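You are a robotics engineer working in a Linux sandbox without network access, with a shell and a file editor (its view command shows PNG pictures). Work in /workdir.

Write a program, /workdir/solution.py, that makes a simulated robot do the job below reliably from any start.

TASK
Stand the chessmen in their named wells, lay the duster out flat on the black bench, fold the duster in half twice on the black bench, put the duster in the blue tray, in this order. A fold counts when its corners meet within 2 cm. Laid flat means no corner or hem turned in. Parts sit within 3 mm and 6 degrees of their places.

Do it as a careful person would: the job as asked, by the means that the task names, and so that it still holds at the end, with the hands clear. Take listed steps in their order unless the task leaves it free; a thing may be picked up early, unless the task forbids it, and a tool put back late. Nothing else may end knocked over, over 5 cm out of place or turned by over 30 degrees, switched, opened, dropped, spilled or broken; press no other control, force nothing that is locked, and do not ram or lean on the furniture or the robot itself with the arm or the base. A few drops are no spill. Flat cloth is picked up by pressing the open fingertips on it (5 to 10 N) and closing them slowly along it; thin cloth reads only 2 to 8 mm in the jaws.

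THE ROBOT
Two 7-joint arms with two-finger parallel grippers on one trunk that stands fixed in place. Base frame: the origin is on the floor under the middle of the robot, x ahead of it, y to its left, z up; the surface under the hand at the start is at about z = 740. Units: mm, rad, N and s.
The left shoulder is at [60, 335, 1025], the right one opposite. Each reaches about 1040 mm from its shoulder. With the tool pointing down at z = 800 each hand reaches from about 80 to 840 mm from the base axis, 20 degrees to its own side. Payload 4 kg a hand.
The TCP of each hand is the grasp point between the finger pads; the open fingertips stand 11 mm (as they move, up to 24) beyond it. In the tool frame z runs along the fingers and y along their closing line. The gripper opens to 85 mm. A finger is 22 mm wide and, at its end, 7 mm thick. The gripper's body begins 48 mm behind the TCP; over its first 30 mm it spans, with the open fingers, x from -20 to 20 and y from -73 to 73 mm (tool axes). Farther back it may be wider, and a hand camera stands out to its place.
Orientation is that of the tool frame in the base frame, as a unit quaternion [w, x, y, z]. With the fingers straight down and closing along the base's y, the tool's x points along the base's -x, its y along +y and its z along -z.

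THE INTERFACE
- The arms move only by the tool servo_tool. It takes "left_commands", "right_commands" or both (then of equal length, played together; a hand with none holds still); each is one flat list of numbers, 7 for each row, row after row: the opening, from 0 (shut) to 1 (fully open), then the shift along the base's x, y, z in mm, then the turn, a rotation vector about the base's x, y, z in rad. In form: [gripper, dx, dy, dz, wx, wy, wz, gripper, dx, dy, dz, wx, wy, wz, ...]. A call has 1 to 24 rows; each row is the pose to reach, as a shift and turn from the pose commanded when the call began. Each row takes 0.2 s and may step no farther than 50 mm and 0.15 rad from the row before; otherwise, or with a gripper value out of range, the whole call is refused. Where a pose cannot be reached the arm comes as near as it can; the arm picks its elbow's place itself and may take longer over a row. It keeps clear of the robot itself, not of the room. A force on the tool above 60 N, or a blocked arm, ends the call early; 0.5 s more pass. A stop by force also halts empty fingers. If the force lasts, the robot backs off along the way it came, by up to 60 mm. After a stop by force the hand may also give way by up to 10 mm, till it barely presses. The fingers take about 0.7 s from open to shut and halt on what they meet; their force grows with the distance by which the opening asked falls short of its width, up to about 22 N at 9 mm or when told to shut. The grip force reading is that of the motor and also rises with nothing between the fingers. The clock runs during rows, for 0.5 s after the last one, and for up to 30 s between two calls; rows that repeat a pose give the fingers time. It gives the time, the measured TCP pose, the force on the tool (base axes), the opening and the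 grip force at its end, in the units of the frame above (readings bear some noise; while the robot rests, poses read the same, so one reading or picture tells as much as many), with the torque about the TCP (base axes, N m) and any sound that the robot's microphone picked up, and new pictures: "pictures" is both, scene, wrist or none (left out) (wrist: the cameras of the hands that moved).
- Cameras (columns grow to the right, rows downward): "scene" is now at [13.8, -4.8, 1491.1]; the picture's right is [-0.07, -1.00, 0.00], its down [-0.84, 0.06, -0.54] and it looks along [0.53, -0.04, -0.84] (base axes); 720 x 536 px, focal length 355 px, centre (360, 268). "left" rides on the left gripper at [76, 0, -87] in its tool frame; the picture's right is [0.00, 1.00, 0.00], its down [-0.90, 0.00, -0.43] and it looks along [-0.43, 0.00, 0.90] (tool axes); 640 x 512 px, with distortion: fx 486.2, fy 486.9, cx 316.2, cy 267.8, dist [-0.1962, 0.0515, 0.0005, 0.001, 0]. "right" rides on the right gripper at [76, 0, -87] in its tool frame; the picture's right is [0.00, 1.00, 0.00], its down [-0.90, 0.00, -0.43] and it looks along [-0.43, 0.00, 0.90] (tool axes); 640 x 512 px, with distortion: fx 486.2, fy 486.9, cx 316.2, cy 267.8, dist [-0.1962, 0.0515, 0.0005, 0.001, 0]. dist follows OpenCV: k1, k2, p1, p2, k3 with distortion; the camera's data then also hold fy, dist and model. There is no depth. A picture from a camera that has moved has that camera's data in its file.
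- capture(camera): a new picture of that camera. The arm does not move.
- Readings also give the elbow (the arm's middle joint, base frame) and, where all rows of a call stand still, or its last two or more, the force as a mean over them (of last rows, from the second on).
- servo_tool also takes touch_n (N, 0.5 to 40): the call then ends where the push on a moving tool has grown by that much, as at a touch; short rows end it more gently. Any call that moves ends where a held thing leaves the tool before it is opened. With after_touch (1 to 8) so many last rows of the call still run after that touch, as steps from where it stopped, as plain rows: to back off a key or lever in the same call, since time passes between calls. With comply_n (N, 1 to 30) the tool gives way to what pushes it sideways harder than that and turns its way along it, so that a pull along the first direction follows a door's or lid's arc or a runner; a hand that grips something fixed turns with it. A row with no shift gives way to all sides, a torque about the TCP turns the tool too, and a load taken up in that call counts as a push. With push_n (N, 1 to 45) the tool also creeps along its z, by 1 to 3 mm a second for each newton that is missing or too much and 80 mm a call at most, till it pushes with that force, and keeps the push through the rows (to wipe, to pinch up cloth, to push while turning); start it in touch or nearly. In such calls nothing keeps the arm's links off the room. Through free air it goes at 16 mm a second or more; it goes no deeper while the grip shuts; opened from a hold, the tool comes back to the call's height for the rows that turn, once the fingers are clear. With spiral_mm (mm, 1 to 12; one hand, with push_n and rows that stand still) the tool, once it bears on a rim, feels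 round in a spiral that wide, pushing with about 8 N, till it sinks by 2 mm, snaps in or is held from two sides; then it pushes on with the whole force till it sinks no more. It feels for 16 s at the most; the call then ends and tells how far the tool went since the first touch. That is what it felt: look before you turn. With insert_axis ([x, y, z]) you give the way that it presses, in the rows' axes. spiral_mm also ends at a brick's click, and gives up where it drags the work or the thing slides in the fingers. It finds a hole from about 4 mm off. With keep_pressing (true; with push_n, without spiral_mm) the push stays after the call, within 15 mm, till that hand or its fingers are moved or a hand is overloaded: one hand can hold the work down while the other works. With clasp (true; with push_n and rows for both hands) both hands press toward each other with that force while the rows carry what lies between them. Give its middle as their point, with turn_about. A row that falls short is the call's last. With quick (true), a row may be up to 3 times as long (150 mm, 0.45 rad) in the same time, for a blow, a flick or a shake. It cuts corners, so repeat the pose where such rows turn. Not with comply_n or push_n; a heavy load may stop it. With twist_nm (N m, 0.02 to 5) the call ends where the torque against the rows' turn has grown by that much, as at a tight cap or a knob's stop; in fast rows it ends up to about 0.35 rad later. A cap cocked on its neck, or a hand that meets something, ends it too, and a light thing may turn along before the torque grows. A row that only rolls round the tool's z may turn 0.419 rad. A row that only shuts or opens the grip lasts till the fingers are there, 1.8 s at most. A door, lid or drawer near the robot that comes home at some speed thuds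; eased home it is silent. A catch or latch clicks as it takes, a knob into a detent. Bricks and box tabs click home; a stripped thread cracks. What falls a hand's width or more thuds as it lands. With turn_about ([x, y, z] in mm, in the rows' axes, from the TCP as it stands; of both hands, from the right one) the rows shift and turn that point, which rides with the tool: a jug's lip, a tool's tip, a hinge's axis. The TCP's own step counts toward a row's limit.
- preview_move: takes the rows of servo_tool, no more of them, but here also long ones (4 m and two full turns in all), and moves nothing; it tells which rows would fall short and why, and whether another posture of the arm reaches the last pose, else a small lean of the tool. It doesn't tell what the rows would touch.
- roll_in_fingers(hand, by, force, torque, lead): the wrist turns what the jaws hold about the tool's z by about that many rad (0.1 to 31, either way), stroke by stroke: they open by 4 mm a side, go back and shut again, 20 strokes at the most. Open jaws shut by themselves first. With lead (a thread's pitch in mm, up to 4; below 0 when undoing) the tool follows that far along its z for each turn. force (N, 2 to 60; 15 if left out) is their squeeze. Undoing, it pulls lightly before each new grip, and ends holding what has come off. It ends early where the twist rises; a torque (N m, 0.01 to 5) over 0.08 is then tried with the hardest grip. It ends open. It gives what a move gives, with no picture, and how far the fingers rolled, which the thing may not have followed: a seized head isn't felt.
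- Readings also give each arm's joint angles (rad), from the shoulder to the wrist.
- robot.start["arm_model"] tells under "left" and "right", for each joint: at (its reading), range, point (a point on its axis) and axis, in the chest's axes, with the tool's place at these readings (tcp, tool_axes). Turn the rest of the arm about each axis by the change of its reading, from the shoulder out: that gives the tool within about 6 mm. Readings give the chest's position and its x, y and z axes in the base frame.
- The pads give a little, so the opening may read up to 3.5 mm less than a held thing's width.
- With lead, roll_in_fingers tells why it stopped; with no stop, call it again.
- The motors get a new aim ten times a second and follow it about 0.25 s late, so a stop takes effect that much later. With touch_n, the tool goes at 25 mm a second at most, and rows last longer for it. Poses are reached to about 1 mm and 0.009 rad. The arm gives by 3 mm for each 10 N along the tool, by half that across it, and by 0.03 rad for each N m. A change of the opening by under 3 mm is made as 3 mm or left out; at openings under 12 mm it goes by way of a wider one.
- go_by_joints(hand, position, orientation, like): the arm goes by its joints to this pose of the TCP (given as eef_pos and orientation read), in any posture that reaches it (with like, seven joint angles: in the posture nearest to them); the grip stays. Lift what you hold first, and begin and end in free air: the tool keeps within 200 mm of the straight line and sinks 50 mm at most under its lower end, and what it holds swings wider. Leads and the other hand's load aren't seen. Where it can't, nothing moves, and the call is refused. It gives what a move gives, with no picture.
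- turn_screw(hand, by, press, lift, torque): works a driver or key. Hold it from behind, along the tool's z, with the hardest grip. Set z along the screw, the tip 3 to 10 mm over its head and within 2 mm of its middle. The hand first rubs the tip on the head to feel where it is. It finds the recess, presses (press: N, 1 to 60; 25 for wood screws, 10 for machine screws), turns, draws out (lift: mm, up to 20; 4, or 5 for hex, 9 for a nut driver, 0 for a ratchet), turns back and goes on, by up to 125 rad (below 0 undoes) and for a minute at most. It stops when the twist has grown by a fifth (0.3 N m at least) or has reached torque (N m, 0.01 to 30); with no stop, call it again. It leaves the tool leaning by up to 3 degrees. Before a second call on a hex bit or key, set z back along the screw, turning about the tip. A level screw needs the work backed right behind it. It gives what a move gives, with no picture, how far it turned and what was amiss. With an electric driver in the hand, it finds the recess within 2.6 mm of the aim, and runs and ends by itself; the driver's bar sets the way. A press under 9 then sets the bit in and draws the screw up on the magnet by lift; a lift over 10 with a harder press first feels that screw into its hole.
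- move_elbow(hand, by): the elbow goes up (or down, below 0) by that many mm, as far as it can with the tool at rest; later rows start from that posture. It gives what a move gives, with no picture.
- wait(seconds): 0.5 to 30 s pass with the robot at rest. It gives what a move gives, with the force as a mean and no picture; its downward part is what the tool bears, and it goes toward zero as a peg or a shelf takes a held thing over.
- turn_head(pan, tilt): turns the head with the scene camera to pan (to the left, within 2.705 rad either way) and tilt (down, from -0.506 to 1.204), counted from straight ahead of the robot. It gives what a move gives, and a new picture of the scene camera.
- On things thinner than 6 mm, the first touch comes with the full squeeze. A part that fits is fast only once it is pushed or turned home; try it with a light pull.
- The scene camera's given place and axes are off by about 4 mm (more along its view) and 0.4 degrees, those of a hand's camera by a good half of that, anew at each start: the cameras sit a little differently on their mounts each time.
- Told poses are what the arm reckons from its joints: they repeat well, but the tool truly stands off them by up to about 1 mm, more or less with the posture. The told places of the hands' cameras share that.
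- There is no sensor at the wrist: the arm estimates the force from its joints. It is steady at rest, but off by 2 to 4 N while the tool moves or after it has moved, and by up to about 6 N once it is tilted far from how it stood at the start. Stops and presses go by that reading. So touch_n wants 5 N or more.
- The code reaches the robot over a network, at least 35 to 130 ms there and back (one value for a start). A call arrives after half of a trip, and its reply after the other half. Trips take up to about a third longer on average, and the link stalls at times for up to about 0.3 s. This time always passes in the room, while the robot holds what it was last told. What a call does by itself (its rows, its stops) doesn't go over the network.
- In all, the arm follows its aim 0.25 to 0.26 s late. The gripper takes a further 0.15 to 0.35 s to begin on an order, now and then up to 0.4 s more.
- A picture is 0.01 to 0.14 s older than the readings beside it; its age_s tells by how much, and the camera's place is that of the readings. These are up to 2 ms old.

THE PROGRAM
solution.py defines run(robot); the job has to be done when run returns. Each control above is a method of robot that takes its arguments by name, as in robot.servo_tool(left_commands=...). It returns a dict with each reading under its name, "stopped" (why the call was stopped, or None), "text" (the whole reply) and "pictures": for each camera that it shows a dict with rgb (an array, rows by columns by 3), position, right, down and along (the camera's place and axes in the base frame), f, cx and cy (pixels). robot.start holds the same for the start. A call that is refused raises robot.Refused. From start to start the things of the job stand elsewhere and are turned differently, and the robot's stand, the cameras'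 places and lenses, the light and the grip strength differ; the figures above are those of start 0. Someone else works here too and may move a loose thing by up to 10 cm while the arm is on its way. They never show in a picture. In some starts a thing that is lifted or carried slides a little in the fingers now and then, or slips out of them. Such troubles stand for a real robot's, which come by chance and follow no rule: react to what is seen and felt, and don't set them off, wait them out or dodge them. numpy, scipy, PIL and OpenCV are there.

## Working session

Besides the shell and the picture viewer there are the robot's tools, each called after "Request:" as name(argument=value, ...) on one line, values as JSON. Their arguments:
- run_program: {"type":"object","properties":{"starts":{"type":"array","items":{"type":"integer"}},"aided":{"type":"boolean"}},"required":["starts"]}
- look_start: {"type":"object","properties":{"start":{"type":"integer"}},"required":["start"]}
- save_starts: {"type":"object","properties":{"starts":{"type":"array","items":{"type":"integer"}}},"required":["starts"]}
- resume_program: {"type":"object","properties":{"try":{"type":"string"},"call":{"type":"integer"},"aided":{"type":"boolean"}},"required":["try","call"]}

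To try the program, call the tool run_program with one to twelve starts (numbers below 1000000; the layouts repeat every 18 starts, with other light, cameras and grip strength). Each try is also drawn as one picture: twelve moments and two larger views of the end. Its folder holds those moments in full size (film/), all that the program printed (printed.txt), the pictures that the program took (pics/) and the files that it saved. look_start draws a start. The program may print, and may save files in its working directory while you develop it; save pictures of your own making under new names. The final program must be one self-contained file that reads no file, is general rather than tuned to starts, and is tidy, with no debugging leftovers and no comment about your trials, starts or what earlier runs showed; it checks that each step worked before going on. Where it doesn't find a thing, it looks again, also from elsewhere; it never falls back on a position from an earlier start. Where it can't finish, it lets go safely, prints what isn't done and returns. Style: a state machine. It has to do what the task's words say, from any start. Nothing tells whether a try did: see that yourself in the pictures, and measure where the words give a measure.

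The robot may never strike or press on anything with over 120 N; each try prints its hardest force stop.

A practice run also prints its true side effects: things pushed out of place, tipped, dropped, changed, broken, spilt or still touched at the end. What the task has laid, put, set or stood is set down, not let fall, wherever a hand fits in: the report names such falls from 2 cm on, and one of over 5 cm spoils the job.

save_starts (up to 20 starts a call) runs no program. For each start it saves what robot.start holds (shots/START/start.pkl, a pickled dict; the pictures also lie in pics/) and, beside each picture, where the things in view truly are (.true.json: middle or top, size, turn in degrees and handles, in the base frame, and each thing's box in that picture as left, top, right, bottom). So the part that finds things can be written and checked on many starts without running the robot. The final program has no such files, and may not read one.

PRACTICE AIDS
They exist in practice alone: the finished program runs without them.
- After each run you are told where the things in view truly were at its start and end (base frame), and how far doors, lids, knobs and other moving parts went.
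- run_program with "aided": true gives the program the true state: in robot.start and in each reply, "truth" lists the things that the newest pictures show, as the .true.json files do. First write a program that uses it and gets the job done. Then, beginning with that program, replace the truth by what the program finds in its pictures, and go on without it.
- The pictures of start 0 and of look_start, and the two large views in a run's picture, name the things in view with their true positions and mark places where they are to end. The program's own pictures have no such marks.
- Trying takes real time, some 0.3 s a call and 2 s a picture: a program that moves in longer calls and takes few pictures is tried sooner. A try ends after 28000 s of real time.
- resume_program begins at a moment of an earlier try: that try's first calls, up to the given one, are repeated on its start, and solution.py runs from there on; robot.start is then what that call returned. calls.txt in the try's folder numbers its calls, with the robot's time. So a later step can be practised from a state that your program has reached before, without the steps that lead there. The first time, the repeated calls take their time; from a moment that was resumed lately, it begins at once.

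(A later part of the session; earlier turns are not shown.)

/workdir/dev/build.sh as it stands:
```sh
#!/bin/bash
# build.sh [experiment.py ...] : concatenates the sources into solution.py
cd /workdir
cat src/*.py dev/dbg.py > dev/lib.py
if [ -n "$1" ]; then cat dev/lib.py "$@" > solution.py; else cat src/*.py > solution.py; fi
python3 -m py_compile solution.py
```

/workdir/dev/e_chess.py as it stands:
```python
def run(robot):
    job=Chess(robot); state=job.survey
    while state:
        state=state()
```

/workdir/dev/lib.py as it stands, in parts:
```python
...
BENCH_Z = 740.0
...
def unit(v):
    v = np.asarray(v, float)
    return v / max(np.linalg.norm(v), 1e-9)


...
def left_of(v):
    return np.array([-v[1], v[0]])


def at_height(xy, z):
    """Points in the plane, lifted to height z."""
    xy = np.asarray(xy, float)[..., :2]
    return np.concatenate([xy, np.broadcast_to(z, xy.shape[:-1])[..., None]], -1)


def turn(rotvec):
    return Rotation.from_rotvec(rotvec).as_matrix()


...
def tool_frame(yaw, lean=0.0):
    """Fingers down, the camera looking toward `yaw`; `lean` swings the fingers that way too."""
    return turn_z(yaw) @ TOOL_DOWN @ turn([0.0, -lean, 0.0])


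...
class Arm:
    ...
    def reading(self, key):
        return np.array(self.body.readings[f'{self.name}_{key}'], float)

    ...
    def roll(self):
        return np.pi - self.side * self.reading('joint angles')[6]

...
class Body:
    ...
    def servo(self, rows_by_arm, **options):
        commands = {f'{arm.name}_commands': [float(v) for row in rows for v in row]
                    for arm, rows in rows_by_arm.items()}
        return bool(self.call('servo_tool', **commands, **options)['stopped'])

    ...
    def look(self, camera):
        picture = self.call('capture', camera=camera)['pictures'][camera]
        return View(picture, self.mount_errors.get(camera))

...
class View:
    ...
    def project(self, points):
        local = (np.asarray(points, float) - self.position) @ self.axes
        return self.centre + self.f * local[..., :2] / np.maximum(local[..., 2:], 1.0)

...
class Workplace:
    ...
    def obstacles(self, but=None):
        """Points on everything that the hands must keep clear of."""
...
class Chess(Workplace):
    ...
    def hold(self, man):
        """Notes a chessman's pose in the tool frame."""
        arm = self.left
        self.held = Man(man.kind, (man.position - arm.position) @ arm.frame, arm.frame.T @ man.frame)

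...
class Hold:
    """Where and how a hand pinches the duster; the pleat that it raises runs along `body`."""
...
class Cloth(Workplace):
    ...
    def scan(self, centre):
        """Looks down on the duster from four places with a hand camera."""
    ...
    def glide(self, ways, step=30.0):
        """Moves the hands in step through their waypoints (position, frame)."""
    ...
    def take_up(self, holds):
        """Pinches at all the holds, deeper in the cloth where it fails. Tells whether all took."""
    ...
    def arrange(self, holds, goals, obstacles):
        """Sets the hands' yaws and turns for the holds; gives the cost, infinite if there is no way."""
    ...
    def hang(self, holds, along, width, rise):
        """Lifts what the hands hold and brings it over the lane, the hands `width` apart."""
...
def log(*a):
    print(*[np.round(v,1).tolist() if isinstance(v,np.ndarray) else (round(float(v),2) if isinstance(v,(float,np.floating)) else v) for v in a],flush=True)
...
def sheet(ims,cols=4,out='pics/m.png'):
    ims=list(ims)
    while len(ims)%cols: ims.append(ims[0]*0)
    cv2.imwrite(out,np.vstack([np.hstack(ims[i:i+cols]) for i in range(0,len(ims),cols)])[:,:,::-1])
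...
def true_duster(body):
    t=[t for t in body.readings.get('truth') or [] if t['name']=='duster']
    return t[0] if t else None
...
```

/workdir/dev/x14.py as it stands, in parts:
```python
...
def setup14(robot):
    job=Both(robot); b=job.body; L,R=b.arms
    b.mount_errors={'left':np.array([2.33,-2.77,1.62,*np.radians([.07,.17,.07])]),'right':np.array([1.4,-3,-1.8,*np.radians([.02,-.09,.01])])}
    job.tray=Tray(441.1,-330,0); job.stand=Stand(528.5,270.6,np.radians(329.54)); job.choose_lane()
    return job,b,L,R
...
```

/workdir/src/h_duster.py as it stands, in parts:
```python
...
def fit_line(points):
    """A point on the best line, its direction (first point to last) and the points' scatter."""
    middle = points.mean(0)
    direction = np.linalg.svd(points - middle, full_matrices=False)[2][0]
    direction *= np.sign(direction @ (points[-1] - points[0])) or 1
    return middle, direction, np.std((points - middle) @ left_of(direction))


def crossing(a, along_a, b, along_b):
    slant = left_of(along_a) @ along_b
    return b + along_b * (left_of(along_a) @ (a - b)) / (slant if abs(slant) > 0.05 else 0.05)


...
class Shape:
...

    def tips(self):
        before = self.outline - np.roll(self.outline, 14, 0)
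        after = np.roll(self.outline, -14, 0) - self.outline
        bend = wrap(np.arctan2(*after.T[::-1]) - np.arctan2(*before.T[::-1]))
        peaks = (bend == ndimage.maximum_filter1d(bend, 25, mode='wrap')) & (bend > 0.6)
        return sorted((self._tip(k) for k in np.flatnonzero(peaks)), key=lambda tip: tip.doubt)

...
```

```bash
cd /workdir && cat src/e_chess.py src/f_stand.py; tail -40 runs/024_start2/solution.py
```

```text
# ---------------------------------------------------------------- chessmen

def turned(*profile):
    """A convex turned part from (radius, height) pairs."""
    ring = heading(np.arange(28) * np.pi / 14).T
    return np.concatenate([at_height(radius * ring, z) for radius, z in profile])


def block(xs, ys, zs):
    return np.array(list(itertools.product(xs, ys, zs)), float)


def slab(half_thickness, *outline):
    return np.array([(x, y, z) for x, z in outline for y in (-half_thickness, half_thickness)])


def ball(radius, centre):
    angles = np.linspace(0.3, np.pi - 0.3, 5)
    return turned(*zip(radius * np.sin(angles), radius * np.cos(angles))) + centre


def around(part, count):
    return [part @ turn_z(2 * np.pi * k / count).T for k in range(count)]


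def shaft(collar):
    return [turned((12.6, 0), (14, 1.5), (14, 9), (9.3, 16)), turned((9.3, 16), (7.1, 22)),
            turned((7.1, 22), (6.7, collar)), turned((10.3, collar), (10.3, collar + 3))]


class Kind:
    """A kind of chessman: its shape, and where the fingertips go to hold it."""

    def __init__(self, name, count, parts, tip_height, width, facets):
        self.name, self.count, self.parts = name, count, parts
        self.tip_height, self.width = tip_height, width
        self.facets = facets  # how many equivalent ways it can face; 0 for any
        self.points = np.concatenate(parts)
        self.height = self.points[:, 2].max()


KINDS = {kind.name: kind for kind in (
    Kind('KING', 1, [*shaft(54), turned((7.3, 57), (11.1, 72), (6, 75)),
                     block((-2.2, 2.2), (-2.2, 2.2), (75, 92)),
                     block((-6.5, 6.5), (-2.2, 2.2), (82.5, 87))], 48, 22, 0),
    Kind('QUEEN', 1, [*shaft(50), turned((7.3, 53), (11.1, 68), (4, 71.5)), ball(3.3, (0, 0, 74.5)),
                      turned((11, 69), (10.3, 71))], 44, 22, 0),
    Kind('BISHOP', 2, [*shaft(39), turned((5.2, 42), (8.2, 49), (7.2, 55), (2, 63))], 31, 20.6, 0),
    Kind('KNIGHT', 2, [turned((12.6, 0), (14, 1.5), (14, 9), (10, 15)),
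                       slab(7, (8, 15), (-8.5, 15), (-10.3, 36), (-6, 52), (0, 58)),
                       slab(6, (0, 53), (4, 53.5), (16.2, 42), (15, 36.5), (11.5, 34), (0, 39))],
         32, 14, 1),
    Kind('ROOK', 2, [turned((12.6, 0), (14, 1.5), (14, 9), (9.7, 15)), turned((9.7, 15), (8.5, 36)),
                     turned((8.5, 36), (11.2, 40), (11.2, 47)),
                     *around(block((7, 11), (-3.2, 3.2), (47, 52)), 4)], 33, 22.4, 0))}


class Man:
    """A chessman; `position` is the middle of its foot, and it faces along its frame's x."""

    def __init__(self, kind, position, frame):
        self.kind, self.position, self.frame = kind, np.array(position, float), frame
        self.misfit = np.inf

    @property
    def upright(self):
        return self.frame[2, 2] > 0.95

    @property
    def facing(self):
        return bearing(self.frame[:, 0])

    def place(self, points):
        return self.position + np.asarray(points, float) @ self.frame.T

    @property
    def parts(self):
        return [self.place(part) for part in self.kind.parts]

    @property
    def middle(self):
        return self.place([0, 0, self.kind.height / 2])

    def moved(self, shift, rotvec):
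        return Man(self.kind, self.position + shift, turn(rotvec) @ self.frame)

    def rim(self, view):
        """Points of its own frame that make up its outline in this view."""
        hulls, points = [], []
        for part in self.kind.parts:
            pixels = view.project(self.place(part))
            order = cv2.convexHull(pixels.astype(np.float32), returnPoints=False)[:, 0]
            corners, following = pixels[order], np.roll(pixels[order], -1, 0)
            lengths = np.linalg.norm(following - corners, axis=1) + 1e-9
            normals = (following - corners)[:, ::-1] * [1, -1] / lengths[:, None]
            normals *= np.sign(np.sum(normals * (corners - corners.mean(0))))
            hulls.append((normals, np.sum(normals * corners, 1)))
            marks = np.append(0, np.cumsum(lengths))
            spots = np.linspace(0, marks[-1], int(np.clip(marks[-1] / 2.5, 8, 120)), endpoint=False)
            loop = part[np.append(order, order[0])]
            points.append(np.stack([np.interp(spots, marks, c) for c in loop.T], 1))
        points = np.concatenate(points)
        pixels = view.project(self.place(points))
        depth = np.min([(pixels @ normals.T - offsets).max(1) for normals, offsets in hulls], 0)
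        return points[depth > -0.25]


class RedView:
    """A view with the outline of everything red in it; `hidden` marks what covers the scene."""

    def __init__(self, view, hidden=None):
        self.view, self.mask = view, red_mask(view)
        self.distance = signed_distance(self.mask)
        self.clear = ~grow(~view.valid if hidden is None else hidden | ~view.valid, 3)

    def gaps(self, points):
        """How far points stand outside the red outline, in mm."""
        scale = np.linalg.norm(points - self.view.position, axis=1) / self.view.f
        return self.view.sample(self.distance, points) * scale


def fit_man(man, red_views, freedom, rounds=3, stiffness=0.0):
    """Fits a chessman to red outlines. `freedom` has a row (shift, turn) for each way it may move."""
    freedom = np.asarray(freedom, float)
    total = np.zeros(len(freedom))
    for softness in np.geomspace(2.5, 0.5, rounds):
        rims = [man.rim(red.view) for red in red_views]
        whole = sum(map(len, rims))
        rims = [rim[red.view.sample(red.clear, man.place(rim)) > 0.99]
                for red, rim in zip(red_views, rims)]
        if sum(map(len, rims)) < max(0.3 * whole, 20):
            man.misfit = np.inf
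            return man

        def gaps(amounts):
            trial = man.moved(*np.split(amounts @ freedom, 2))
            return np.concatenate([red.gaps(trial.place(rim)) for red, rim in zip(red_views, rims)])

        amounts = np.zeros(len(freedom))
        for _ in range(6):
            now = gaps(amounts)
            slopes = np.stack([gaps(amounts + e) - gaps(amounts - e)
                               for e in 0.25 * np.eye(len(freedom))], 1) / 0.5
            weighted = slopes.T / (1 + (now / softness) ** 2)
            hold = np.diag(np.broadcast_to(stiffness, len(freedom)))
            amounts -= np.linalg.solve(weighted @ slopes + hold + 0.3 * np.eye(len(freedom)),
                                       weighted @ now + hold @ (total + amounts))
        misfit = np.minimum(np.abs(gaps(amounts)), 3.0).mean()
        total += amounts
        man = man.moved(*np.split(amounts @ freedom, 2))
        man.misfit = misfit
    return man


SLIDING = [[1, 0, 0, 0, 0, 0], [0, 1, 0, 0, 0, 0], [0, 0, 0, 0, 0, 0.07]]


def standing_men(red, pixels, kinds, floor=BENCH_Z):
    """Fits of each kind, standing, to a red blob; the best first."""
    spots = red.view.on_plane(pixels, floor + 4)[:, :2]
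    nadir = red.view.position[:2]
    ranges = np.linalg.norm(spots - nadir, axis=1)
    near_end = spots[ranges < ranges.min() + 26].mean(0)
    fits = []
    for kind in kinds:
        for facing in np.arange(0, 2 * np.pi, np.pi / 4) if kind.name == 'KNIGHT' else [0.0]:
            man = Man(kind, at_height(near_end, floor), turn_z(facing))
            fits.append(fit_man(man, [red], SLIDING))
    return sorted(fits, key=lambda man: man.misfit)


# ---------------------------------------------------------------- the stand and the tray

STAND_TOP = BENCH_Z + 24.0
WELLS = np.array([(x, y) for y in (36.0, -20.0) for x in (-75.0, -25.0, 25.0, 75.0)])
WELL_RADIUS = 14.5
WELL_FLOOR = STAND_TOP - 8.0
LABEL_BELOW_WELL = 22.7
TRAY_FLOOR = BENCH_Z + 4.0


def edge_model(half, rounding, holes=()):
    """Points on a plate's outline and on the rims of its holes, with normals that leave the top."""
    ring = heading(np.arange(24) * np.pi / 12).T
    points = [hole + WELL_RADIUS * ring for hole in holes]
    normals = [-ring] * len(holes)
    for normal in heading(np.arange(4) * np.pi / 2).T.round():
        reach = abs(half @ left_of(normal)) - rounding
        along = np.arange(-reach, reach + 1, 5.0)[:, None] * left_of(normal)
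        points.append(normal * half + along)
        normals.append(np.tile(normal, (len(along), 1)))
    points = np.concatenate(points)
    return points, np.concatenate(normals), np.arange(len(points)) < len(ring) * len(holes)


class Plate:
    """A rectangular thing on the bench."""
    half = top = edges = None

    def __init__(self, x, y, yaw):
        self.pose = np.array([x, y, yaw], float)
        self.centre, self.yaw = self.pose[:2], yaw
        self.axes = turn_z(yaw)[:2, :2]
        self.support = 0.0

    def place(self, points, z=None):
        return at_height(self.centre + np.asarray(points, float) @ self.axes.T, z or self.top)

    def local(self, points):
        return (np.asarray(points, float)[..., :2] - self.centre) @ self.axes

    def distance(self, points):
        return np.linalg.norm(np.maximum(np.abs(self.local(points)) - self.half, 0), axis=-1)

    @property
    def solid(self):
        corners = self.half * [(1, 1), (1, -1), (-1, -1), (-1, 1)]
        return np.concatenate([self.place(corners), self.place(corners, BENCH_Z)])


class Stand(Plate):
    half, top = np.array([105.0, 60.0]), STAND_TOP
    edges = edge_model(half, 5, WELLS)

    @staticmethod
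    def shade(view):
        return channels(view).mean(0)


class Tray(Plate):
    half, top = np.array([110.0, 110.0]), BENCH_Z + 21.0
    edges = edge_model(half, 25)

    @staticmethod
    def shade(view):
        r, _, b = channels(view)
        return np.maximum(b - r, 0)


def search_tray(view):
    """The tray's rough pose from the largest blue patch."""
    found = blobs(blue_mask(view), 400)
    if not found:
        return None
    centre, sides, angle = cv2.minAreaRect(view.on_plane(found[0], BENCH_Z + 12)[:, :2].astype(np.float32))
    return Tray(*centre, wrap(np.radians(angle), np.pi / 2)) if 180 < max(sides) < 290 else None


def search_stand(view, hidden, low, high):
    """The best match of a pale plate with wells on the dark bench, and its strength."""
    plan = Plan(np.subtract(low, 130), np.add(high, 130), 3.0)
    pale = paleness(view)
    known = view.valid & ~hidden & ~grow(yellow_mask(view) | red_mask(view), 1)
    dark = np.percentile(pale[known], 35)
    picture = plan.of(view, np.where(known, np.clip(pale - dark - 0.35, -0.35, 0.6), 0), STAND_TOP)
    grid = Plan((-129, -129), (130, 130), 3.0).points
    best = (-np.inf, None)
    for yaw in np.radians(np.arange(0, 180, 4)):
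        gap = Stand(0, 0, yaw).distance(grid)
        inside, ring = gap == 0, (gap > 3) & (gap < 24)
        template = (inside / inside.sum() - ring / ring.sum()).astype(np.float32)
        _, score, _, corner = cv2.minMaxLoc(cv2.matchTemplate(picture, template, cv2.TM_CCORR))
        if score > best[0]:
            best = (score, Stand(*(plan.places(corner) + 129), yaw))
    return best[1], best[0]


class PlateView:
    """Finds the edges of a plate's top in one view."""

    def __init__(self, kind, view, hidden):
        self.kind, self.view, self.shade = kind, view, kind.shade(view)
        self.clear = ~grow(~view.valid | hidden | red_mask(view) | yellow_mask(view), 3)
        self.pixels, self.which = np.zeros((0, 2)), np.zeros(0, int)

    def find_edges(self, plate, reach):
        points, normals, on_hole = plate.edges
        offsets = np.arange(-reach - 1.5, reach + 1.51, 0.25)
        lines = plate.place(points[:, None] + offsets[:, None] * normals[:, None])
        profiles = self.view.sample(self.shade, lines)
        fall = -ndimage.gaussian_filter1d(profiles, 1.6, axis=1, order=1)[:, 5:-5] * 4
        rows, peak = np.arange(len(fall)), np.clip(fall.argmax(1), 1, fall.shape[1] - 2)
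        before, top, after = (fall[rows, peak + k] for k in (-1, 0, 1))
        offset = offsets[5 + peak] + 0.125 * (before - after) / np.minimum(before + after - 2 * top, -1e-6)
        side_shows = ~on_hole & (np.sum((plate.local(self.view.position) - points) * normals, 1) > 0)
        usable = ~side_shows & (self.view.sample(self.clear, lines).min(1) > 0.99)
        good = usable & (top > 0.012 * profiles[:, :4].mean(1) + 1) & (top >= np.maximum(before, after))
        self.which = np.flatnonzero(good)
        self.pixels = self.view.project(plate.place(points[good] + offset[good, None] * normals[good]))
        return usable.sum()

    def gaps(self, pose, rise=0.0):
        plate = self.kind(*pose)
        found = plate.local(self.view.on_plane(self.pixels, plate.top + rise))
        return np.sum((found - plate.edges[0][self.which]) * plate.edges[1][self.which], 1)

    def fit(self, plate, reaches=(7, 4, 2, 1.5), free_height=0.01):
        """Refines a plate's pose; its `support` is the share of its visible edges that fit."""
        for reach in reaches:
            usable = self.find_edges(plate, reach)
            if len(self.which) < 30:
                return self.kind(*plate.pose)
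            fit = least_squares(lambda p: np.append(self.gaps(p[:3], p[3]), 0.3 * p[3] / free_height),
                                [*plate.pose, 0], loss='cauchy', f_scale=reach / 4,
                                x_scale=[1, 1, 0.01, free_height])
            plate = self.kind(*fit.x[:3])
            self.view.position = self.view.position - fit.x[3] * UP
        plate.support = np.sum(np.abs(fit.fun[:-1]) < 0.7) / max(usable, 60)
        return plate

    def locate(self, guess, free_height=0.01):
        """Tries the guess both ways round, since only the holes tell them apart."""
        position, fits = self.view.position, []
        for half_turn in (0, np.pi):
            fits.append(self.fit(self.kind(*guess.centre, guess.yaw + half_turn), free_height=free_height))
            self.view.position = position
        return self.fit(max(fits, key=lambda plate: plate.support), (5, 3, 1.5), free_height)


def calibrate_camera(plate_views, plate):
    """The hand camera's mounting error and the plate's pose that agree with all the views."""
    spread = np.array([2.5] * 3 + [0.005] * 3)

    def gaps(p):
        for seen in plate_views:
            seen.view.correct(p[3:])
        return np.concatenate([seen.gaps(p[:3]) for seen in plate_views] + [2 * p[3:] / spread])

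    fit = least_squares(gaps, [*plate.pose, *np.zeros(6)], loss='soft_l1', f_scale=0.7,
                        x_scale=[1, 1, 0.01, *spread])
    return fit.x[3:], type(plate)(*fit.x[:3]), np.median(np.abs(gaps(fit.x)))


def word_picture(ink):
    """The inked part of a picture, brought to a standard size and contrast."""
    solid = ink > 0.45 * ink.max()
    rows = np.flatnonzero(solid.sum(1) >= 0.25 * solid.sum(1).max())
    columns = np.flatnonzero(solid[rows].any(0))
    word = cv2.resize(ink[rows[0]:rows[-1] + 1, columns[0]:columns[-1] + 1], (72, 14),
                      interpolation=cv2.INTER_AREA)
    word = cv2.GaussianBlur(word, (0, 0), 1.3)
    return unit((word - word.mean()).ravel())


def printed_word(word):
    ink = np.zeros((80, 400), np.uint8)
    cv2.putText(ink, word, (10, 62), cv2.FONT_HERSHEY_SIMPLEX, 2, 255, 6)
    return word_picture(ink.astype(np.float32))


def read_labels(stand_views, stand):
    """The name under each well, and the weakest match among them."""
    names = [kind.name for kind in KINDS.values() for _ in range(kind.count)]
    words = np.array([printed_word(name) for name in names])
    strip = np.stack(np.meshgrid(np.arange(-22, 22, 0.25), np.arange(5.5, -5.5, -0.25)), -1)
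    matches = np.zeros((len(WELLS), len(names)))
    for row, well in zip(matches, WELLS):
        points = stand.place(strip + well - [0, LABEL_BELOW_WELL])
        readings = []
        for seen in stand_views:
            if seen.view.sample(seen.clear, points).min() > 0.99:
                grey = seen.view.sample(seen.shade, points)
                readings.append(words @ word_picture(np.maximum(np.percentile(grey, 75) - grey, 1e-3)))
        if readings:
            row[:] = np.mean(readings, 0)
    wells, chosen = linear_sum_assignment(-matches)
    return [names[k] for k in chosen], matches[wells, chosen].min()

        if k:
            for t in shape.tips()[:6]: cv2.putText(im,f'{t.doubt:.0f}',Q(t.place-14*t.inward-[5,-5]),0,.55,(255,255,255),2)
        else: cv2.putText(im,f'c {shape.centre[0]:.0f},{shape.centre[1]:.0f} a{shape.area/SIDE**2:.2f}',(4,2*half-6),0,.5,(255,255,255),1)
        out.append(im[:2*half,:2*half])
    return np.vstack(out)
def dump(job,views,hidden,centre):
    t=true_duster(job.body); C=np.array(t['own_corners']) if t else None; s=job.shape
    flog('scan',_N[0],'area',s.area/SIDE**2,'floor',s.floor,'true',t and t['lies_open'],C,'t',job.body.readings['t'],'rt',_time.time()-_T0)
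    for tip in s.tips()[:6]: flog('   tip',tip.place,tip.doubt,np.round(tip.marks,2).tolist(),'true' if C is not None and np.linalg.norm(C-at_height(tip.place,741),axis=1).min()<7 else '')
    cv2.imwrite(f'scan{_N[0]:02d}.png',draw_shape(s,views,C)[:,:,::-1])
    _pickle.dump(dict(centre=centre,truth=t,views=[dict(jpg=cv2.imencode('.jpg',v.rgb,[1,97])[1],valid=np.packbits(v.valid),hidden=np.packbits(h),f=v.f,centre=v.centre,position=v.position,axes=v.axes) for v,h in zip(views,hidden)]),open(f'scan{_N[0]:02d}.pkl','wb')); _N[0]+=1
def load_scan(path):
    d=_pickle.load(open(path,'rb')); views=[]; hidden=[]
    for q in d['views']:
        v=View.__new__(View); v.rgb=cv2.imdecode(q['jpg'],1); sh=v.rgb.shape[:2]; un=lambda a:np.unpackbits(a)[:sh[0]*sh[1]].reshape(sh)>0
        v.valid=un(q['valid']); v.f,v.centre,v.position,v.axes=q['f'],q['centre'],q['position'],q['axes']; views.append(v); hidden.append(un(q['hidden']))
    return views,hidden,d['centre'],d['truth']
class Both(Cloth,Chess): pass
def run(robot):
    job=Both(robot); b=job.body; L,R=b.arms
    job.survey(); job.calibrate(); job.park(L); job.find_tray(); job.park(R); job.choose_lane()
    c=job.spot_duster(); hist=[]; N=6
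    for it in range(N+1):
      try:
        s=job.scan(c)
        if not s.whole or np.linalg.norm(s.centre-c)>110: s=job.scan((s.outline.min(0)+s.outline.max(0))/2)
        t=true_duster(b); hist.append(f"{t['lies_open']:.2f}" if t else '?')
        if s.area>.93*SIDE**2 or it==N: break
        cost,holds,trail,spots=job.best_pair()
        flog(' pair',cost,trail,*[(p.place.round().tolist(),'tip' if p.is_tip else 'hem',round(p.doubt,1)) for p in spots])
        if cost<13: hist.append('['+''.join('c' if p.is_tip else 'h' for p in spots)+job.spread_by_two(holds,trail,265 if all(p.is_tip and p.doubt<5 for p in spots) else 320)+']')
        else: hist.append('['+job.spread_by_one()+']')
        c=job.lane.centre
      except Setback as e:
        hist.append('ERR'); flog('ERR',e)
        try:
            for a in b.arms: a.set_grip(60); a.shift(max(900-a.position[2],10)*UP); a.straighten()
            job.park(); c=job.spot_duster()
        except Setback as e: hist.append('ERR2'); flog('ERR2',e); break
    print(*hist,round(_time.time()-_T0))
```

```bash
cd /workdir && for s in 2 4 6 9 10 14; do echo "== $s"; grep -E "pair|pinched|stretched|single|crest|^scan [0-9]|ERR" runs/024_start$s/log.txt | sed -e 's/true [0-9.]* \[\[.*//' | cut -c1-150; done | head -190
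```

```text
== 2
scan 0 area 0.2 floor 0.0 
 pair 18.68 -1.0 ([601.0, 259.0], 'tip', 9.4) ([586.0, 20.0], 'tip', 8.7)
 single [550.0, 191.0] 6.08 56
  crest 50.95 2.4
scan 1 area 0.29 floor 0.0 
scan 2 area 0.28 floor 0.0 
 pair 21.03 -1.0 ([697.0, 94.0], 'tip', 11.8) ([508.0, -12.0], 'tip', 5.1)
 single [523.7, 13.6] 5.7 30
  pinched left [523.7, 13.6] 0.0
  pinched left [527.3, 19.6] 1.6
scan 3 area 0.67 floor 0.31 
 pair 5.0 1.0 ([314.0, 62.0], 'tip', 0.6) ([470.0, -108.0], 'tip', 7.3)
  pinched left [344.1, 57.8] 1.2
  pinched right [472.8, -77.9] 0.0
  pinched right [473.4, -70.9] 1.9
  stretched 208.62 0.0 1.9
scan 4 area 0.25 floor 0.0 
scan 5 area 0.25 floor 0.0 
 pair 19.99 -1.0 ([265.0, -104.0], 'tip', 9.9) ([527.0, -33.0], 'tip', 9.9)
 single [471.0, -78.0] 6.0 56
  crest 50.48 1.9
scan 6 area 0.31 floor 0.0 
 pair 17.72 1.0 ([644.0, 57.0], 'hem', 10.2) ([429.0, 27.0], 'tip', 2.6)
 single [456.5, 40.0] 3.17 30
  pinched left [456.5, 40.0] 1.6
scan 7 area 0.33 floor 0.0 
scan 8 area 0.33 floor 0.0 
 pair 9.52 -1.0 ([536.0, -67.0], 'tip', 5.4) ([254.0, 9.0], 'tip', 5.7)
  pinched left [518.5, -42.6] 0.0
  pinched right [281.0, 22.8] 2.4
  pinched left [514.4, -36.9] 1.6
  stretched 260.9 1.6 2.9
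scan 9 area 0.56 floor 1.05 
scan 10 area 0.55 floor 0.41 
== 4
scan 0 area 0.18 floor 0.0 
 pair 26.4 -1.0 ([439.0, 135.0], 'hem', 10.0) ([519.0, -67.0], 'tip', 12.0)
 single [459.0, 35.0] 6.24 56
  crest 70.04 2.0
ERR the left hand did not arrive: out of reach
scan 1 area 0.29 floor 0.0 
 pair 19.55 1.0 ([465.0, 6.0], 'tip', 5.8) ([642.0, -88.0], 'hem', 8.7)
 single [693.0, -55.0] 6.0 56
  crest 36.17 2.0
scan 2 area 0.35 floor 0.78 
 pair 13.36 -1.0 ([447.0, 11.0], 'tip', 5.3) ([722.0, -54.0], 'tip', 8.1)
 single [465.0, -12.8] 5.92 30
  pinched right [465.0, -12.8] 2.0
scan 3 area 0.37 floor -0.66 
 pair 7.92 1.0 ([641.0, 36.0], 'tip', 0.9) ([457.0, -184.0], 'tip', 5.8)
  pinched left [637.4, 6.2] 1.4
  pinched right [475.0, -160.1] 0.0
  pinched right [479.3, -154.5] 2.0
  stretched 300.21 0.7 2.0
scan 4 area 0.51 floor -0.0 
 pair 6.99 -1.0 ([529.0, 16.0], 'hem', 2.3) ([439.0, -144.0], 'tip', 3.8)
  pinched left [514.5, 20.2] 0.0
  pinched right [437.5, -113.9] 2.0
  pinched left [507.8, 22.1] 2.0
  stretched 168.71 2.0 2.4
scan 5 area 0.86 floor -0.57 
 pair -2.28 1.0 ([409.0, -149.0], 'tip', 0.3) ([699.0, -128.0], 'tip', 0.9)
  pinched left [429.4, -127.2] 2.0
  pinched right [674.1, -111.9] 2.0
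  stretched 300.1 0.0 2.0
scan 6 area 0.44 floor -0.13 
== 6
scan 0 area 0.2 floor 0.0 
 pair 15.85 -1.0 ([436.0, 85.0], 'tip', 4.7) ([493.0, -113.0], 'tip', 10.1)
 single [418.5, 60.7] 4.96 30
  pinched left [418.5, 60.7] 2.0
scan 1 area 0.44 floor -0.59 
 pair 8.91 -1.0 ([484.0, -51.0], 'tip', 4.6) ([673.0, -105.0], 'tip', 6.6)
  pinched left [491.2, -80.3] 0.0
  pinched right [656.2, -129.7] 2.0
  pinched left [492.8, -87.1] 1.7
  stretched 210.81 1.7 2.0
scan 2 area 0.53 floor -0.14 
scan 3 area 0.52 floor 0.01 
 pair 5.71 -1.0 ([489.0, -13.0], 'tip', 2.8) ([715.0, -203.0], 'tip', 3.1)
  pinched left [509.0, -35.5] 1.7
  pinched right [685.3, -207.8] 0.0
  pinched right [678.4, -209.1] 0.0
  pinched right [671.5, -210.3] 3.2
  stretched 300.41 0.9 3.2
scan 4 area 0.38 floor 0.57 
 pair 8.87 1.0 ([402.0, -195.0], 'tip', 2.5) ([687.0, -185.0], 'tip', 6.0)
  pinched left [428.1, -179.5] 2.0
  pinched right [670.6, -159.3] 2.0
  stretched 299.5 1.7 2.0
scan 5 area 0.31 floor 0.0 
scan 6 area 0.3 floor 0.0 
 pair 17.07 -1.0 ([521.0, -1.0], 'tip', 12.4) ([462.0, -191.0], 'tip', 4.8)
 single [449.8, -163.6] 5.13 30
  pinched left [449.8, -163.6] 2.0
scan 7 area 0.34 floor 0.73 
 pair 3.29 -1.0 ([484.0, -58.0], 'tip', 3.5) ([727.0, -105.0], 'tip', 3.4)
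  pinched left [495.2, -85.3] 1.7
  pinched right [701.9, -120.9] 2.0
ERR the left hand did not arrive: out of reach
scan 8 area 0.31 floor 1.05 
scan 9 area 0.31 floor 1.13 
== 9
scan 0 area 0.2 floor 0.0 
 pair 15.89 -1.0 ([648.0, 148.0], 'tip', 6.2) ([589.0, -65.0], 'tip', 8.5)
 single [619.9, 137.2] 6.26 30
  pinched left [619.9, 137.2] 1.9
scan 1 area 0.4 floor -0.13 
 pair 13.89 -1.0 ([667.0, -28.0], 'hem', 6.9) ([411.0, 14.0], 'tip', 3.1)
 single [439.9, 4.6] 3.6 30
  pinched left [439.9, 4.6] 1.1
  pinched left [446.6, 2.5] 0.0
  pinched left [453.3, 0.4] 1.9
scan 2 area 0.56 floor 0.75 
scan 3 area 0.56 floor 0.56 
 pair 8.84 1.0 ([599.0, 17.0], 'hem', 0.5) ([302.0, 65.0], 'hem', 1.3)
  pinched left [587.2, 7.8] 0.0
  pinched right [312.4, 54.2] 1.5
  pinched left [581.6, 3.6] 1.9
  stretched 298.6 1.9 1.5
scan 4 area 0.32 floor 0.0 
 pair 14.0 -1.0 ([598.0, 65.0], 'tip', 5.0) ([352.0, -60.0], 'tip', 8.8)
 single [567.9, 67.1] 5.06 30
  pinched left [567.9, 67.1] 1.1
  pinched left [560.9, 67.7] 1.9
scan 5 area 0.39 floor 0.43 
 pair 10.51 -1.0 ([375.0, 1.0], 'tip', 1.7) ([618.0, 57.0], 'hem', 7.2)
  pinched left [404.8, -3.0] 0.0
  pinched right [612.2, 43.2] 1.5
  pinched left [411.8, -3.8] 0.4
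  pinched left [418.7, -4.7] 1.9
  stretched 198.8 1.9 1.5
scan 6 area 0.74 floor -0.15 
scan 7 area 0.78 floor 0.36 
 pair -0.11 1.0 ([450.0, 103.0], 'tip', 0.3) ([489.0, -180.0], 'tip', 3.3)
  pinched left [472.9, 83.6] 1.9
  pinched right [508.3, -157.2] 1.5
  stretched 257.6 1.9 0.4
scan 8 area 0.29 floor 0.08 
scan 9 area 0.28 floor 0.2 
== 10
scan 0 area 0.18 floor 0.0 
 pair 22.91 -1.0 ([676.0, 247.0], 'tip', 8.6) ([626.0, 45.0], 'tip', 13.3)
 single [631.0, 181.0] 6.47 56
  crest 67.51 2.1
scan 1 area 0.35 floor 0.87 
scan 2 area 0.33 floor 0.08 
 pair inf 0
 single [536.2, -21.2] 1.6 30
  pinched left [536.2, -21.2] 2.1
scan 3 area 0.35 floor 0.0 
 pair 16.97 1.0 ([353.0, -38.0], 'hem', 5.2) ([654.0, -34.0], 'hem', 4.7)
 single [572.0, 21.0] 6.08 56
  crest 31.41 2.9
scan 4 area 0.31 floor 0.0 
scan 5 area 0.29 floor 1.0 
 pair inf 0
 single [572.8, -45.7] 5.74 34
  pinched left [572.8, -45.7] 2.5
scan 6 area 0.39 floor 0.0 
 pair 15.25 -1.0 ([664.0, -2.0], 'tip', 5.9) ([465.0, -78.0], 'hem', 5.5)
 single [634.8, -7.5] 5.91 30
  pinched left [634.8, -7.5] 0.0
  pinched left [627.9, -8.8] 2.5
scan 7 area 0.37 floor 0.71 
 pair 14.36 1.0 ([652.0, 42.0], 'hem', 0.3) ([466.0, -42.0], 'hem', 4.4)
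 single [554.9, 47.8] 0.98 30
  pinched right [554.9, 47.8] 0.0
  pinched right [557.9, 41.4] 1.1
  pinched right [560.8, 35.1] 2.1
scan 8 area 0.38 floor 1.23 
== 14
scan 0 area 0.25 floor 0.0 
 pair 16.78 -1.0 ([519.0, 181.0], 'tip', 7.7) ([518.0, -12.0], 'tip', 7.9)
 single [452.0, 112.0] 6.39 56
  crest 54.01 2.8
scan 1 area 0.29 floor 0.55 
scan 2 area 0.29 floor 0.83 
 pair 15.31 -1.0 ([640.0, 66.0], 'tip', 4.6) ([592.0, -141.0], 'tip', 6.8)
 single [636.2, 36.1] 5.01 30
  pinched left [636.2, 36.1] 1.6
scan 3 area 0.35 floor 0.33 
 pair 9.78 1.0 ([617.0, 28.0], 'hem', 0.8) ([377.0, -81.0], 'tip', 4.1)
  pinched left [609.2, 14.9] 2.1
  pinched right [405.4, -69.8] 2.1
  stretched 256.31 2.1 2.1
scan 4 area 0.64 floor -0.47 
scan 5 area 0.63 floor 1.3 
 pair 0.65 -1.0 ([456.0, 149.0], 'tip', 0.2) ([491.0, -79.0], 'hem', 0.2)
```

```bash
cd /workdir && cat > dev/e.py <<'EOF'
def run(robot):
    job,b,L,R=setup14(robot)
    c=np.array([371,-200.]); d=unit([1,1.05]); hr=Hold(R,c+35*d,d,40)
    c=np.array([667,79.]); d=unit([-1,-1.0]); 
    c=np.array([378,78.]); d=unit([1,-1.0]); hl=Hold(L,c+42*d,d,40)
    holds=[hl,hr]
    print(job.arrange(holds,[hl.body,hr.body],job.obstacles()))
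    print(job.take_up(holds),L.opening,R.opening)
    w=np.linalg.norm(L.position-R.position)
    job.hang(holds,-100,w,350)
    for k in range(22):
        b.servo({a:[[0,0,a.side*1.5,0,0,0,0]]*3 for a in b.arms})
        log(np.linalg.norm(L.position-R.position),L.reading('contact_force'),R.reading('contact_force'),L.opening,R.opening)
        if k%7==0: b.look('scene')
        if min(L.opening,R.opening)<.8: break
EOF
dev/build.sh dev/x14.py dev/e.py
```

```text
(no output)
```

Request:
resume_program(try="024_start14", call=145, aided=true)

```text
start 14: the program ran to its end; ended at 374 s after 30 calls; force stops 0; side effects: cm cloth is still touched; picture: runs/026_start14/film.png
truly, at the start (base frame, mm): cream show stand middle [528.0, 270.0, 752.0], turned -31.0 degrees; red bishop middle [300.0, 388.0, 771.0], turned 55.0 degrees; red queen middle [305.0, 319.0, 779.0], turned -173.0 degrees; red king middle [559.0, 412.0, 786.0], turned -13.0 degrees; red bishop middle [287.0, 447.0, 771.0], turned 32.0 degrees; red rook middle [441.0, 477.0, 766.0], turned -168.0 degrees; red knight middle [285.0, 503.0, 769.0], turned 13.0 degrees; red knight middle [344.0, 243.0, 769.0], turned -154.0 degrees; red rook middle [248.0, 255.0, 766.0], turned 75.0 degrees; duster middle [458.0, 90.0, 760.0], its own corners [[526.0, 83.0, 742.0], [517.0, -7.0, 741.0], [399.0, 114.0, 742.0], [497.0, 204.0, 741.0]], 27% lying open; black bench top [610.0, 30.0, 740.0], turned -90.0 degrees; tray top [440.0, -330.0, 744.0], turned -90.0 degrees; blue tray middle [440.0, -330.0, 751.0], turned -90.0 degrees; leaflet middle [811.0, 221.0, 873.0], turned -94.0 degrees
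truly, at the end (base frame, mm): cream show stand middle [528.0, 270.0, 752.0], turned -31.0 degrees; red bishop middle [300.0, 388.0, 771.0], turned 55.0 degrees; red queen middle [305.0, 319.0, 779.0], turned -173.0 degrees; red king middle [559.0, 412.0, 786.0], turned -13.0 degrees; red bishop middle [287.0, 447.0, 771.0], turned 32.0 degrees; red rook middle [441.0, 477.0, 766.0], turned -168.0 degrees; red knight middle [285.0, 503.0, 769.0], turned 13.0 degrees; red knight middle [344.0, 243.0, 769.0], turned -154.0 degrees; red rook middle [248.0, 255.0, 766.0], turned 75.0 degrees; duster middle [394.0, 160.0, 956.0], its own corners [[380.0, 201.0, 906.0], [366.0, 102.0, 1055.0], [392.0, 183.0, 874.0], [440.0, 238.0, 818.0]], 20% lying open; black bench top [610.0, 30.0, 740.0], turned -90.0 degrees; tray top [440.0, -330.0, 744.0], turned -90.0 degrees; blue tray middle [440.0, -330.0, 751.0], turned -90.0 degrees
0.0
True 2.1 2.1
220.0 [0.4, -1.7, 0.0] [-0.7, 0.7, 1.2] 2.1 2.1
221.8 [0.0, -3.2, -0.4] [-0.5, 3.6, 1.5] 2.1 2.3
223.3 [0.4, -4.6, -0.4] [1.0, 5.2, 1.4] 2.1 2.3
225.2 [0.1, -5.8, 0.0] [0.7, 7.2, 0.8] 2.1 2.3
227.1 [0.6, -6.7, 0.3] [1.1, 7.8, 0.1] 2.1 2.8
228.9 [0.6, -8.0, 0.4] [0.4, 9.5, 0.5] 2.1 3.2
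230.6 [0.2, -8.9, 1.1] [0.3, 11.0, -0.5] 2.1 3.2
238.3 [-0.4, -6.1, 0.6] [0.9, 7.1, -0.6] 2.1 2.3
239.9 [-0.6, -7.1, 0.3] [1.2, 6.7, -0.2] 2.1 2.8
240.8 [-0.2, -8.3, 0.0] [0.4, 7.8, 0.2] 2.1 2.8
242.6 [0.0, -10.1, 1.0] [0.6, 10.7, -0.1] 2.1 2.8
243.9 [0.8, -11.8, 0.9] [0.5, 11.0, -0.5] 2.1 3.2
245.1 [0.2, -13.6, 0.8] [0.1, 12.4, -0.3] 2.1 3.2
261.1 [0.9, -1.3, 0.3] [-0.6, -0.9, 1.2] 2.1 0.0
```

```bash
cd /workdir && python3 - <<'EOF'
import re
p='src/h_duster.py'; s=open(p).read()
s=s.replace('''    def tips(self):
''','''    def corners(self):
        """The corners of the four-sided figure that fits the outline, counter-clockwise."""
        corners = cv2.boxPoints(cv2.minAreaRect(self.outline.astype(np.float32))).astype(float)
        if cv2.contourArea(corners.astype(np.float32), True) < 0:
            corners = corners[::-1]
        for reach in (30, 14, 8):
            lines = []
            for a, b in zip(corners, np.roll(corners, -1, 0)):
                along = unit(b - a)
                run, off = (self.outline - a) @ along / np.linalg.norm(b - a), (self.outline - a) @ left_of(along)
                near = (np.abs(run - 0.5) < 0.42) & (np.abs(off) < reach)
                lines.append(fit_line(self.outline[near])[:2] if near.sum() > 30 else (a, along))
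            corners = np.array([crossing(*lines[k - 1], *lines[k]) for k in range(4)])
        return corners

    def tips(self):
''')
open(p,'w').write(s)
EOF
cat > dev/xf.py <<'EOF'
FILM=[]
def scene(job,txt=''):
    v=job.body.look('scene'); t=true_duster(job.body)
    c=v.project([500,-60,800]).astype(int); im=cv2.resize(cv2.copyMakeBorder(v.rgb,200,200,200,200,0)[c[1]+200-100:c[1]+200+100,c[0]+200-130:c[0]+200+130],None,fx=1.5,fy=1.5,interpolation=cv2.INTER_CUBIC)
    cv2.putText(im,txt,(3,14),0,.5,(0,255,0),1); FILM.append(im)
    if t: log(txt,np.array(t['own_corners']).astype(int).tolist(),t['lies_open'],t['top_z'])
def fold_pose(hold,xy,rise,travel,lean):
    axis=at_height(left_of(travel),0)
    frame=turn(lean*axis)@tool_frame(hold.yaw+hold.turn)
    tip=at_height(xy,BENCH_Z+rise)
    return tip-24*frame[:,2],frame
def fold_lay(job,holds,middle,travel,end,lean=0.6,ell=125):
    """middle: centre of holds now; end: distance along travel where the crease ends"""
    prof=[(0,60,0),(0,ell+25,0),(end-200,ell+25,0),(end-165,ell-10,.1),(end-90,ell-62,.5),(end-30,28,.9),(end,8,1)]
    for k,part in enumerate((prof[:3],prof[3:5],prof[5:])):
        job.glide({h.arm:[fold_pose(h,h.place+a*travel,r,travel,lean*f) for a,r,f in part] for h in holds},20)
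        scene(job,f'lay{k}')
    for h in holds: h.arm.grip=16
    job.body.servo({h.arm:[[16/85,0,0,0,0,0,0]]*2 for h in holds})
    job.glide({h.arm:[(h.arm.position+at_height(28*travel,4),h.arm.frame),(h.arm.position+at_height(45*travel,40),h.arm.frame),(h.arm.position+at_height(45*travel,140),tool_frame(h.yaw+h.turn))] for h in holds},14)
EOF
cat > dev/e.py <<'EOF'
def run(robot):
    job,b,L,R=setup14(robot)
    s=job.scan(np.array([520.,-60])); C=s.corners(); log(C)
    mids=(C+np.roll(C,-1,0))/2; ml,mr=mids[mids[:,1].argmax()],mids[mids[:,1].argmin()]; d=unit(ml-mr)
    holds=[Hold(L,ml-17*d,-d,38),Hold(R,mr+17*d,d,38)]
    print(job.arrange(holds,[h.body for h in holds],job.obstacles()),[h.yaw for h in holds])
    for h in holds: h.turn=0
    print(job.take_up(holds),L.opening,R.opening)
    fold_lay(job,holds,None,left_of(d),-(-50))
    s=job.scan(np.array([540.,-60])); scene(job,'end'); log(s.corners())
    sheet(FILM,4,'shots.png')
EOF
dev/build.sh dev/x14.py dev/xf.py dev/e.py
```

```text
(no output)
```

Request:
resume_program(try="024_start14", call=145, aided=true)

```text
start 14: the program crashed; ended at 360 s after 20 calls; force stops 0; side effects: cm cloth is still touched; picture: runs/027_start14/film.png
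truly, at the start (base frame, mm): cream show stand middle [528.0, 270.0, 752.0], turned -31.0 degrees; red bishop middle [300.0, 388.0, 771.0], turned 55.0 degrees; red queen middle [305.0, 319.0, 779.0], turned -173.0 degrees; red king middle [559.0, 412.0, 786.0], turned -13.0 degrees; red bishop middle [287.0, 447.0, 771.0], turned 32.0 degrees; red rook middle [441.0, 477.0, 766.0], turned -168.0 degrees; red knight middle [285.0, 503.0, 769.0], turned 13.0 degrees; red knight middle [344.0, 243.0, 769.0], turned -154.0 degrees; red rook middle [248.0, 255.0, 766.0], turned 75.0 degrees; duster middle [458.0, 90.0, 760.0], its own corners [[526.0, 83.0, 742.0], [517.0, -7.0, 741.0], [399.0, 114.0, 742.0], [497.0, 204.0, 741.0]], 27% lying open; black bench top [610.0, 30.0, 740.0], turned -90.0 degrees; tray top [440.0, -330.0, 744.0], turned -90.0 degrees; blue tray middle [440.0, -330.0, 751.0], turned -90.0 degrees; leaflet middle [811.0, 221.0, 873.0], turned -94.0 degrees
truly, at the end (base frame, mm): cream show stand middle [528.0, 270.0, 752.0], turned -31.0 degrees; red queen middle [305.0, 319.0, 779.0], turned -173.0 degrees; red knight middle [344.0, 243.0, 769.0], turned -154.0 degrees; red rook middle [248.0, 255.0, 766.0], turned 75.0 degrees; duster middle [551.0, -61.0, 746.0], its own corners [[607.0, -211.0, 741.0], [617.0, 79.0, 744.0], [618.0, 83.0, 746.0], [602.0, -190.0, 760.0]], 47% lying open; black bench top [610.0, 30.0, 740.0], turned -90.0 degrees; tray top [440.0, -330.0, 744.0], turned -90.0 degrees; blue tray middle [440.0, -330.0, 751.0], turned -90.0 degrees; leaflet middle [811.0, 221.0, 873.0], turned -94.0 degrees
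[[373.4, -200.3], [667.1, -203.4], [665.7, 86.8], [384.4, 59.9]]
0.0 [np.float64(1.553320317076642), np.float64(4.694912970666435)]
True 2.1 2.3
lay0 [[644, -210, 762], [668, 62, 762], [672, 83, 766], [680, -188, 773]] 0.15 906.0
lay1 [[647, -204, 744], [637, 79, 741], [662, 81, 745], [647, -190, 762]] 0.4 817.0
Traceback (most recent call last):
  File "solution.py", line 1982, in run
    fold_lay(job,holds,None,left_of(d),-(-50))
    ~~~~~~~~^^^^^^^^^^^^^^^^^^^^^^^^^^^^^^^^^^
  File "solution.py", line 1969, in fold_lay
    job.glide({h.arm:[fold_pose(h,h.place+a*travel,r,travel,lean*f) for a,r,f in part] for h in holds},20)
    ~~~~~~~~~^^^^^^^^^^^^^^^^^^^^^^^^^^^^^^^^^^^^^^^^^^^^^^^^^^^^^^^^^^^^^^^^^^^^^^^^^^^^^^^^^^^^^^^^^^^^^
  File "solution.py", line 1597, in glide
    self.body.play({arm: path[1:] for arm, path in paths.items()})
    ~~~~~~~~~~~~~~^^^^^^^^^^^^^^^^^^^^^^^^^^^^^^^^^^^^^^^^^^^^^^^^
  File "solution.py", line 249, in play
    raise Setback(f'the {arm.name} hand did not arrive: {why}')
<run_path>.Setback: the left hand did not arrive: stopped in row 6 (left hand): the arm was blocked (arm near the other arm); the commanded pose is now the measured one
```

```bash
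cd /workdir && tail -8 runs/027_start14/trace.txt; tail -3 runs/027_start14/log.txt; ls runs/027_start14 runs/027_start14/film
```

```text
13 340.8 servo_t push_n=7.0 |l 525.3 56.8 764.4 F -0.2 1.2 7.2 o 38.4 q 0.3 0.9 -0.3 1.5 0.3 0.8 0.8 |r 521.0 -184.4 764.3 F 0.0 -0.3 6.5 o 38.4 q 0.2 0.8 -0.2 1.7 0.2 0.7 1.0 
14 348.0 servo_t push_n=7.0 |l 526.5 55.3 766.2 F 0.6 0.0 7.2 o 4.4 q 0.3 0.9 -0.3 1.5 0.3 0.8 0.8 |r 521.5 -184.3 765.9 F 0.3 0.4 5.9 o 2.3 q 0.2 0.8 -0.2 1.7 0.2 0.7 1.0 
15 350.0 servo_t |l 524.9 56.8 791.3 F 1.2 0.6 -0.5 o 2.1 q 0.3 0.9 -0.3 1.5 0.3 0.9 0.8 |r 521.0 -185.1 791.9 F 0.5 0.5 0.0 o 2.3 q 0.2 0.7 -0.2 1.7 0.2 0.7 1.1 
16 354.4 servo_t |l 674.2 54.2 915.4 F 1.1 0.0 -0.7 o 2.1 q 0.3 1.0 -0.3 0.6 0.3 1.5 1.1 |r 670.1 -186.9 914.0 F -2.0 -0.2 -0.4 o 2.3 q 0.1 0.9 -0.2 0.9 0.2 1.3 1.2 
17 354.4 capture camera=scene |l 674.2 54.2 915.4 F 1.1 0.0 -0.7 o 2.1 q 0.3 1.0 -0.3 0.6 0.3 1.5 1.1 |r 670.1 -186.9 914.0 F -2.0 -0.2 -0.4 o 2.3 q 0.1 0.9 -0.2 0.9 0.2 1.3 1.2 
18 357.3 servo_t |l 557.8 55.6 825.6 F -0.1 -0.1 1.0 o 2.1 q 0.5 0.7 -0.2 1.7 0.5 0.6 0.6 |r 553.4 -185.8 826.1 F -0.5 -1.2 0.7 o 2.1 q 0.3 0.6 -0.1 1.9 0.4 0.4 0.9 
19 357.3 capture camera=scene |l 557.8 55.6 825.6 F -0.1 -0.1 1.0 o 2.1 q 0.5 0.7 -0.2 1.7 0.5 0.6 0.6 |r 553.4 -185.8 826.1 F -0.5 -1.2 0.7 o 2.1 q 0.3 0.6 -0.1 1.9 0.4 0.4 0.9 
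20 360.1 servo_t |l 487.6 55.9 784.4 F -1.4 -2.7 0.4 o 2.1 q 1.2 0.8 0.6 2.1 1.2 -0.1 -0.4 |r 485.1 -183.9 787.4 F 1.9 -1.0 -0.6 o 2.1 q 1.0 0.7 0.6 2.3 0.4 -0.3 0.6 stopped in row 6 (left hand): the arm was blocked (arm near the other 
  pinched left [524.8, 56.4] 2.1
  pinched right [520.6, -184.9] 2.3
short left [487.6, 55.9, 784.4] [461.2, 57.5, 767.8] [0.1, -3.8, 0.2] [1.2, 0.8, 0.6, 2.1, 1.2, -0.1, -0.4] stopped in row 6 (left hand): the arm was blocked (arm near the other arm); the commanded pose is now the measured one
runs/027_start14:
calls.txt
film
film.png
log.txt
pics
printed.txt
scan00.pkl
scan00.png
solution.py
trace.txt

runs/027_start14/film:
00_315s.png
01_315s.png
02_336s.png
03_336s.png
04_354s.png
05_354s.png
06_354s.png
07_354s.png
08_357s.png
09_357s.png
10_360s.png
11_360s.png
```

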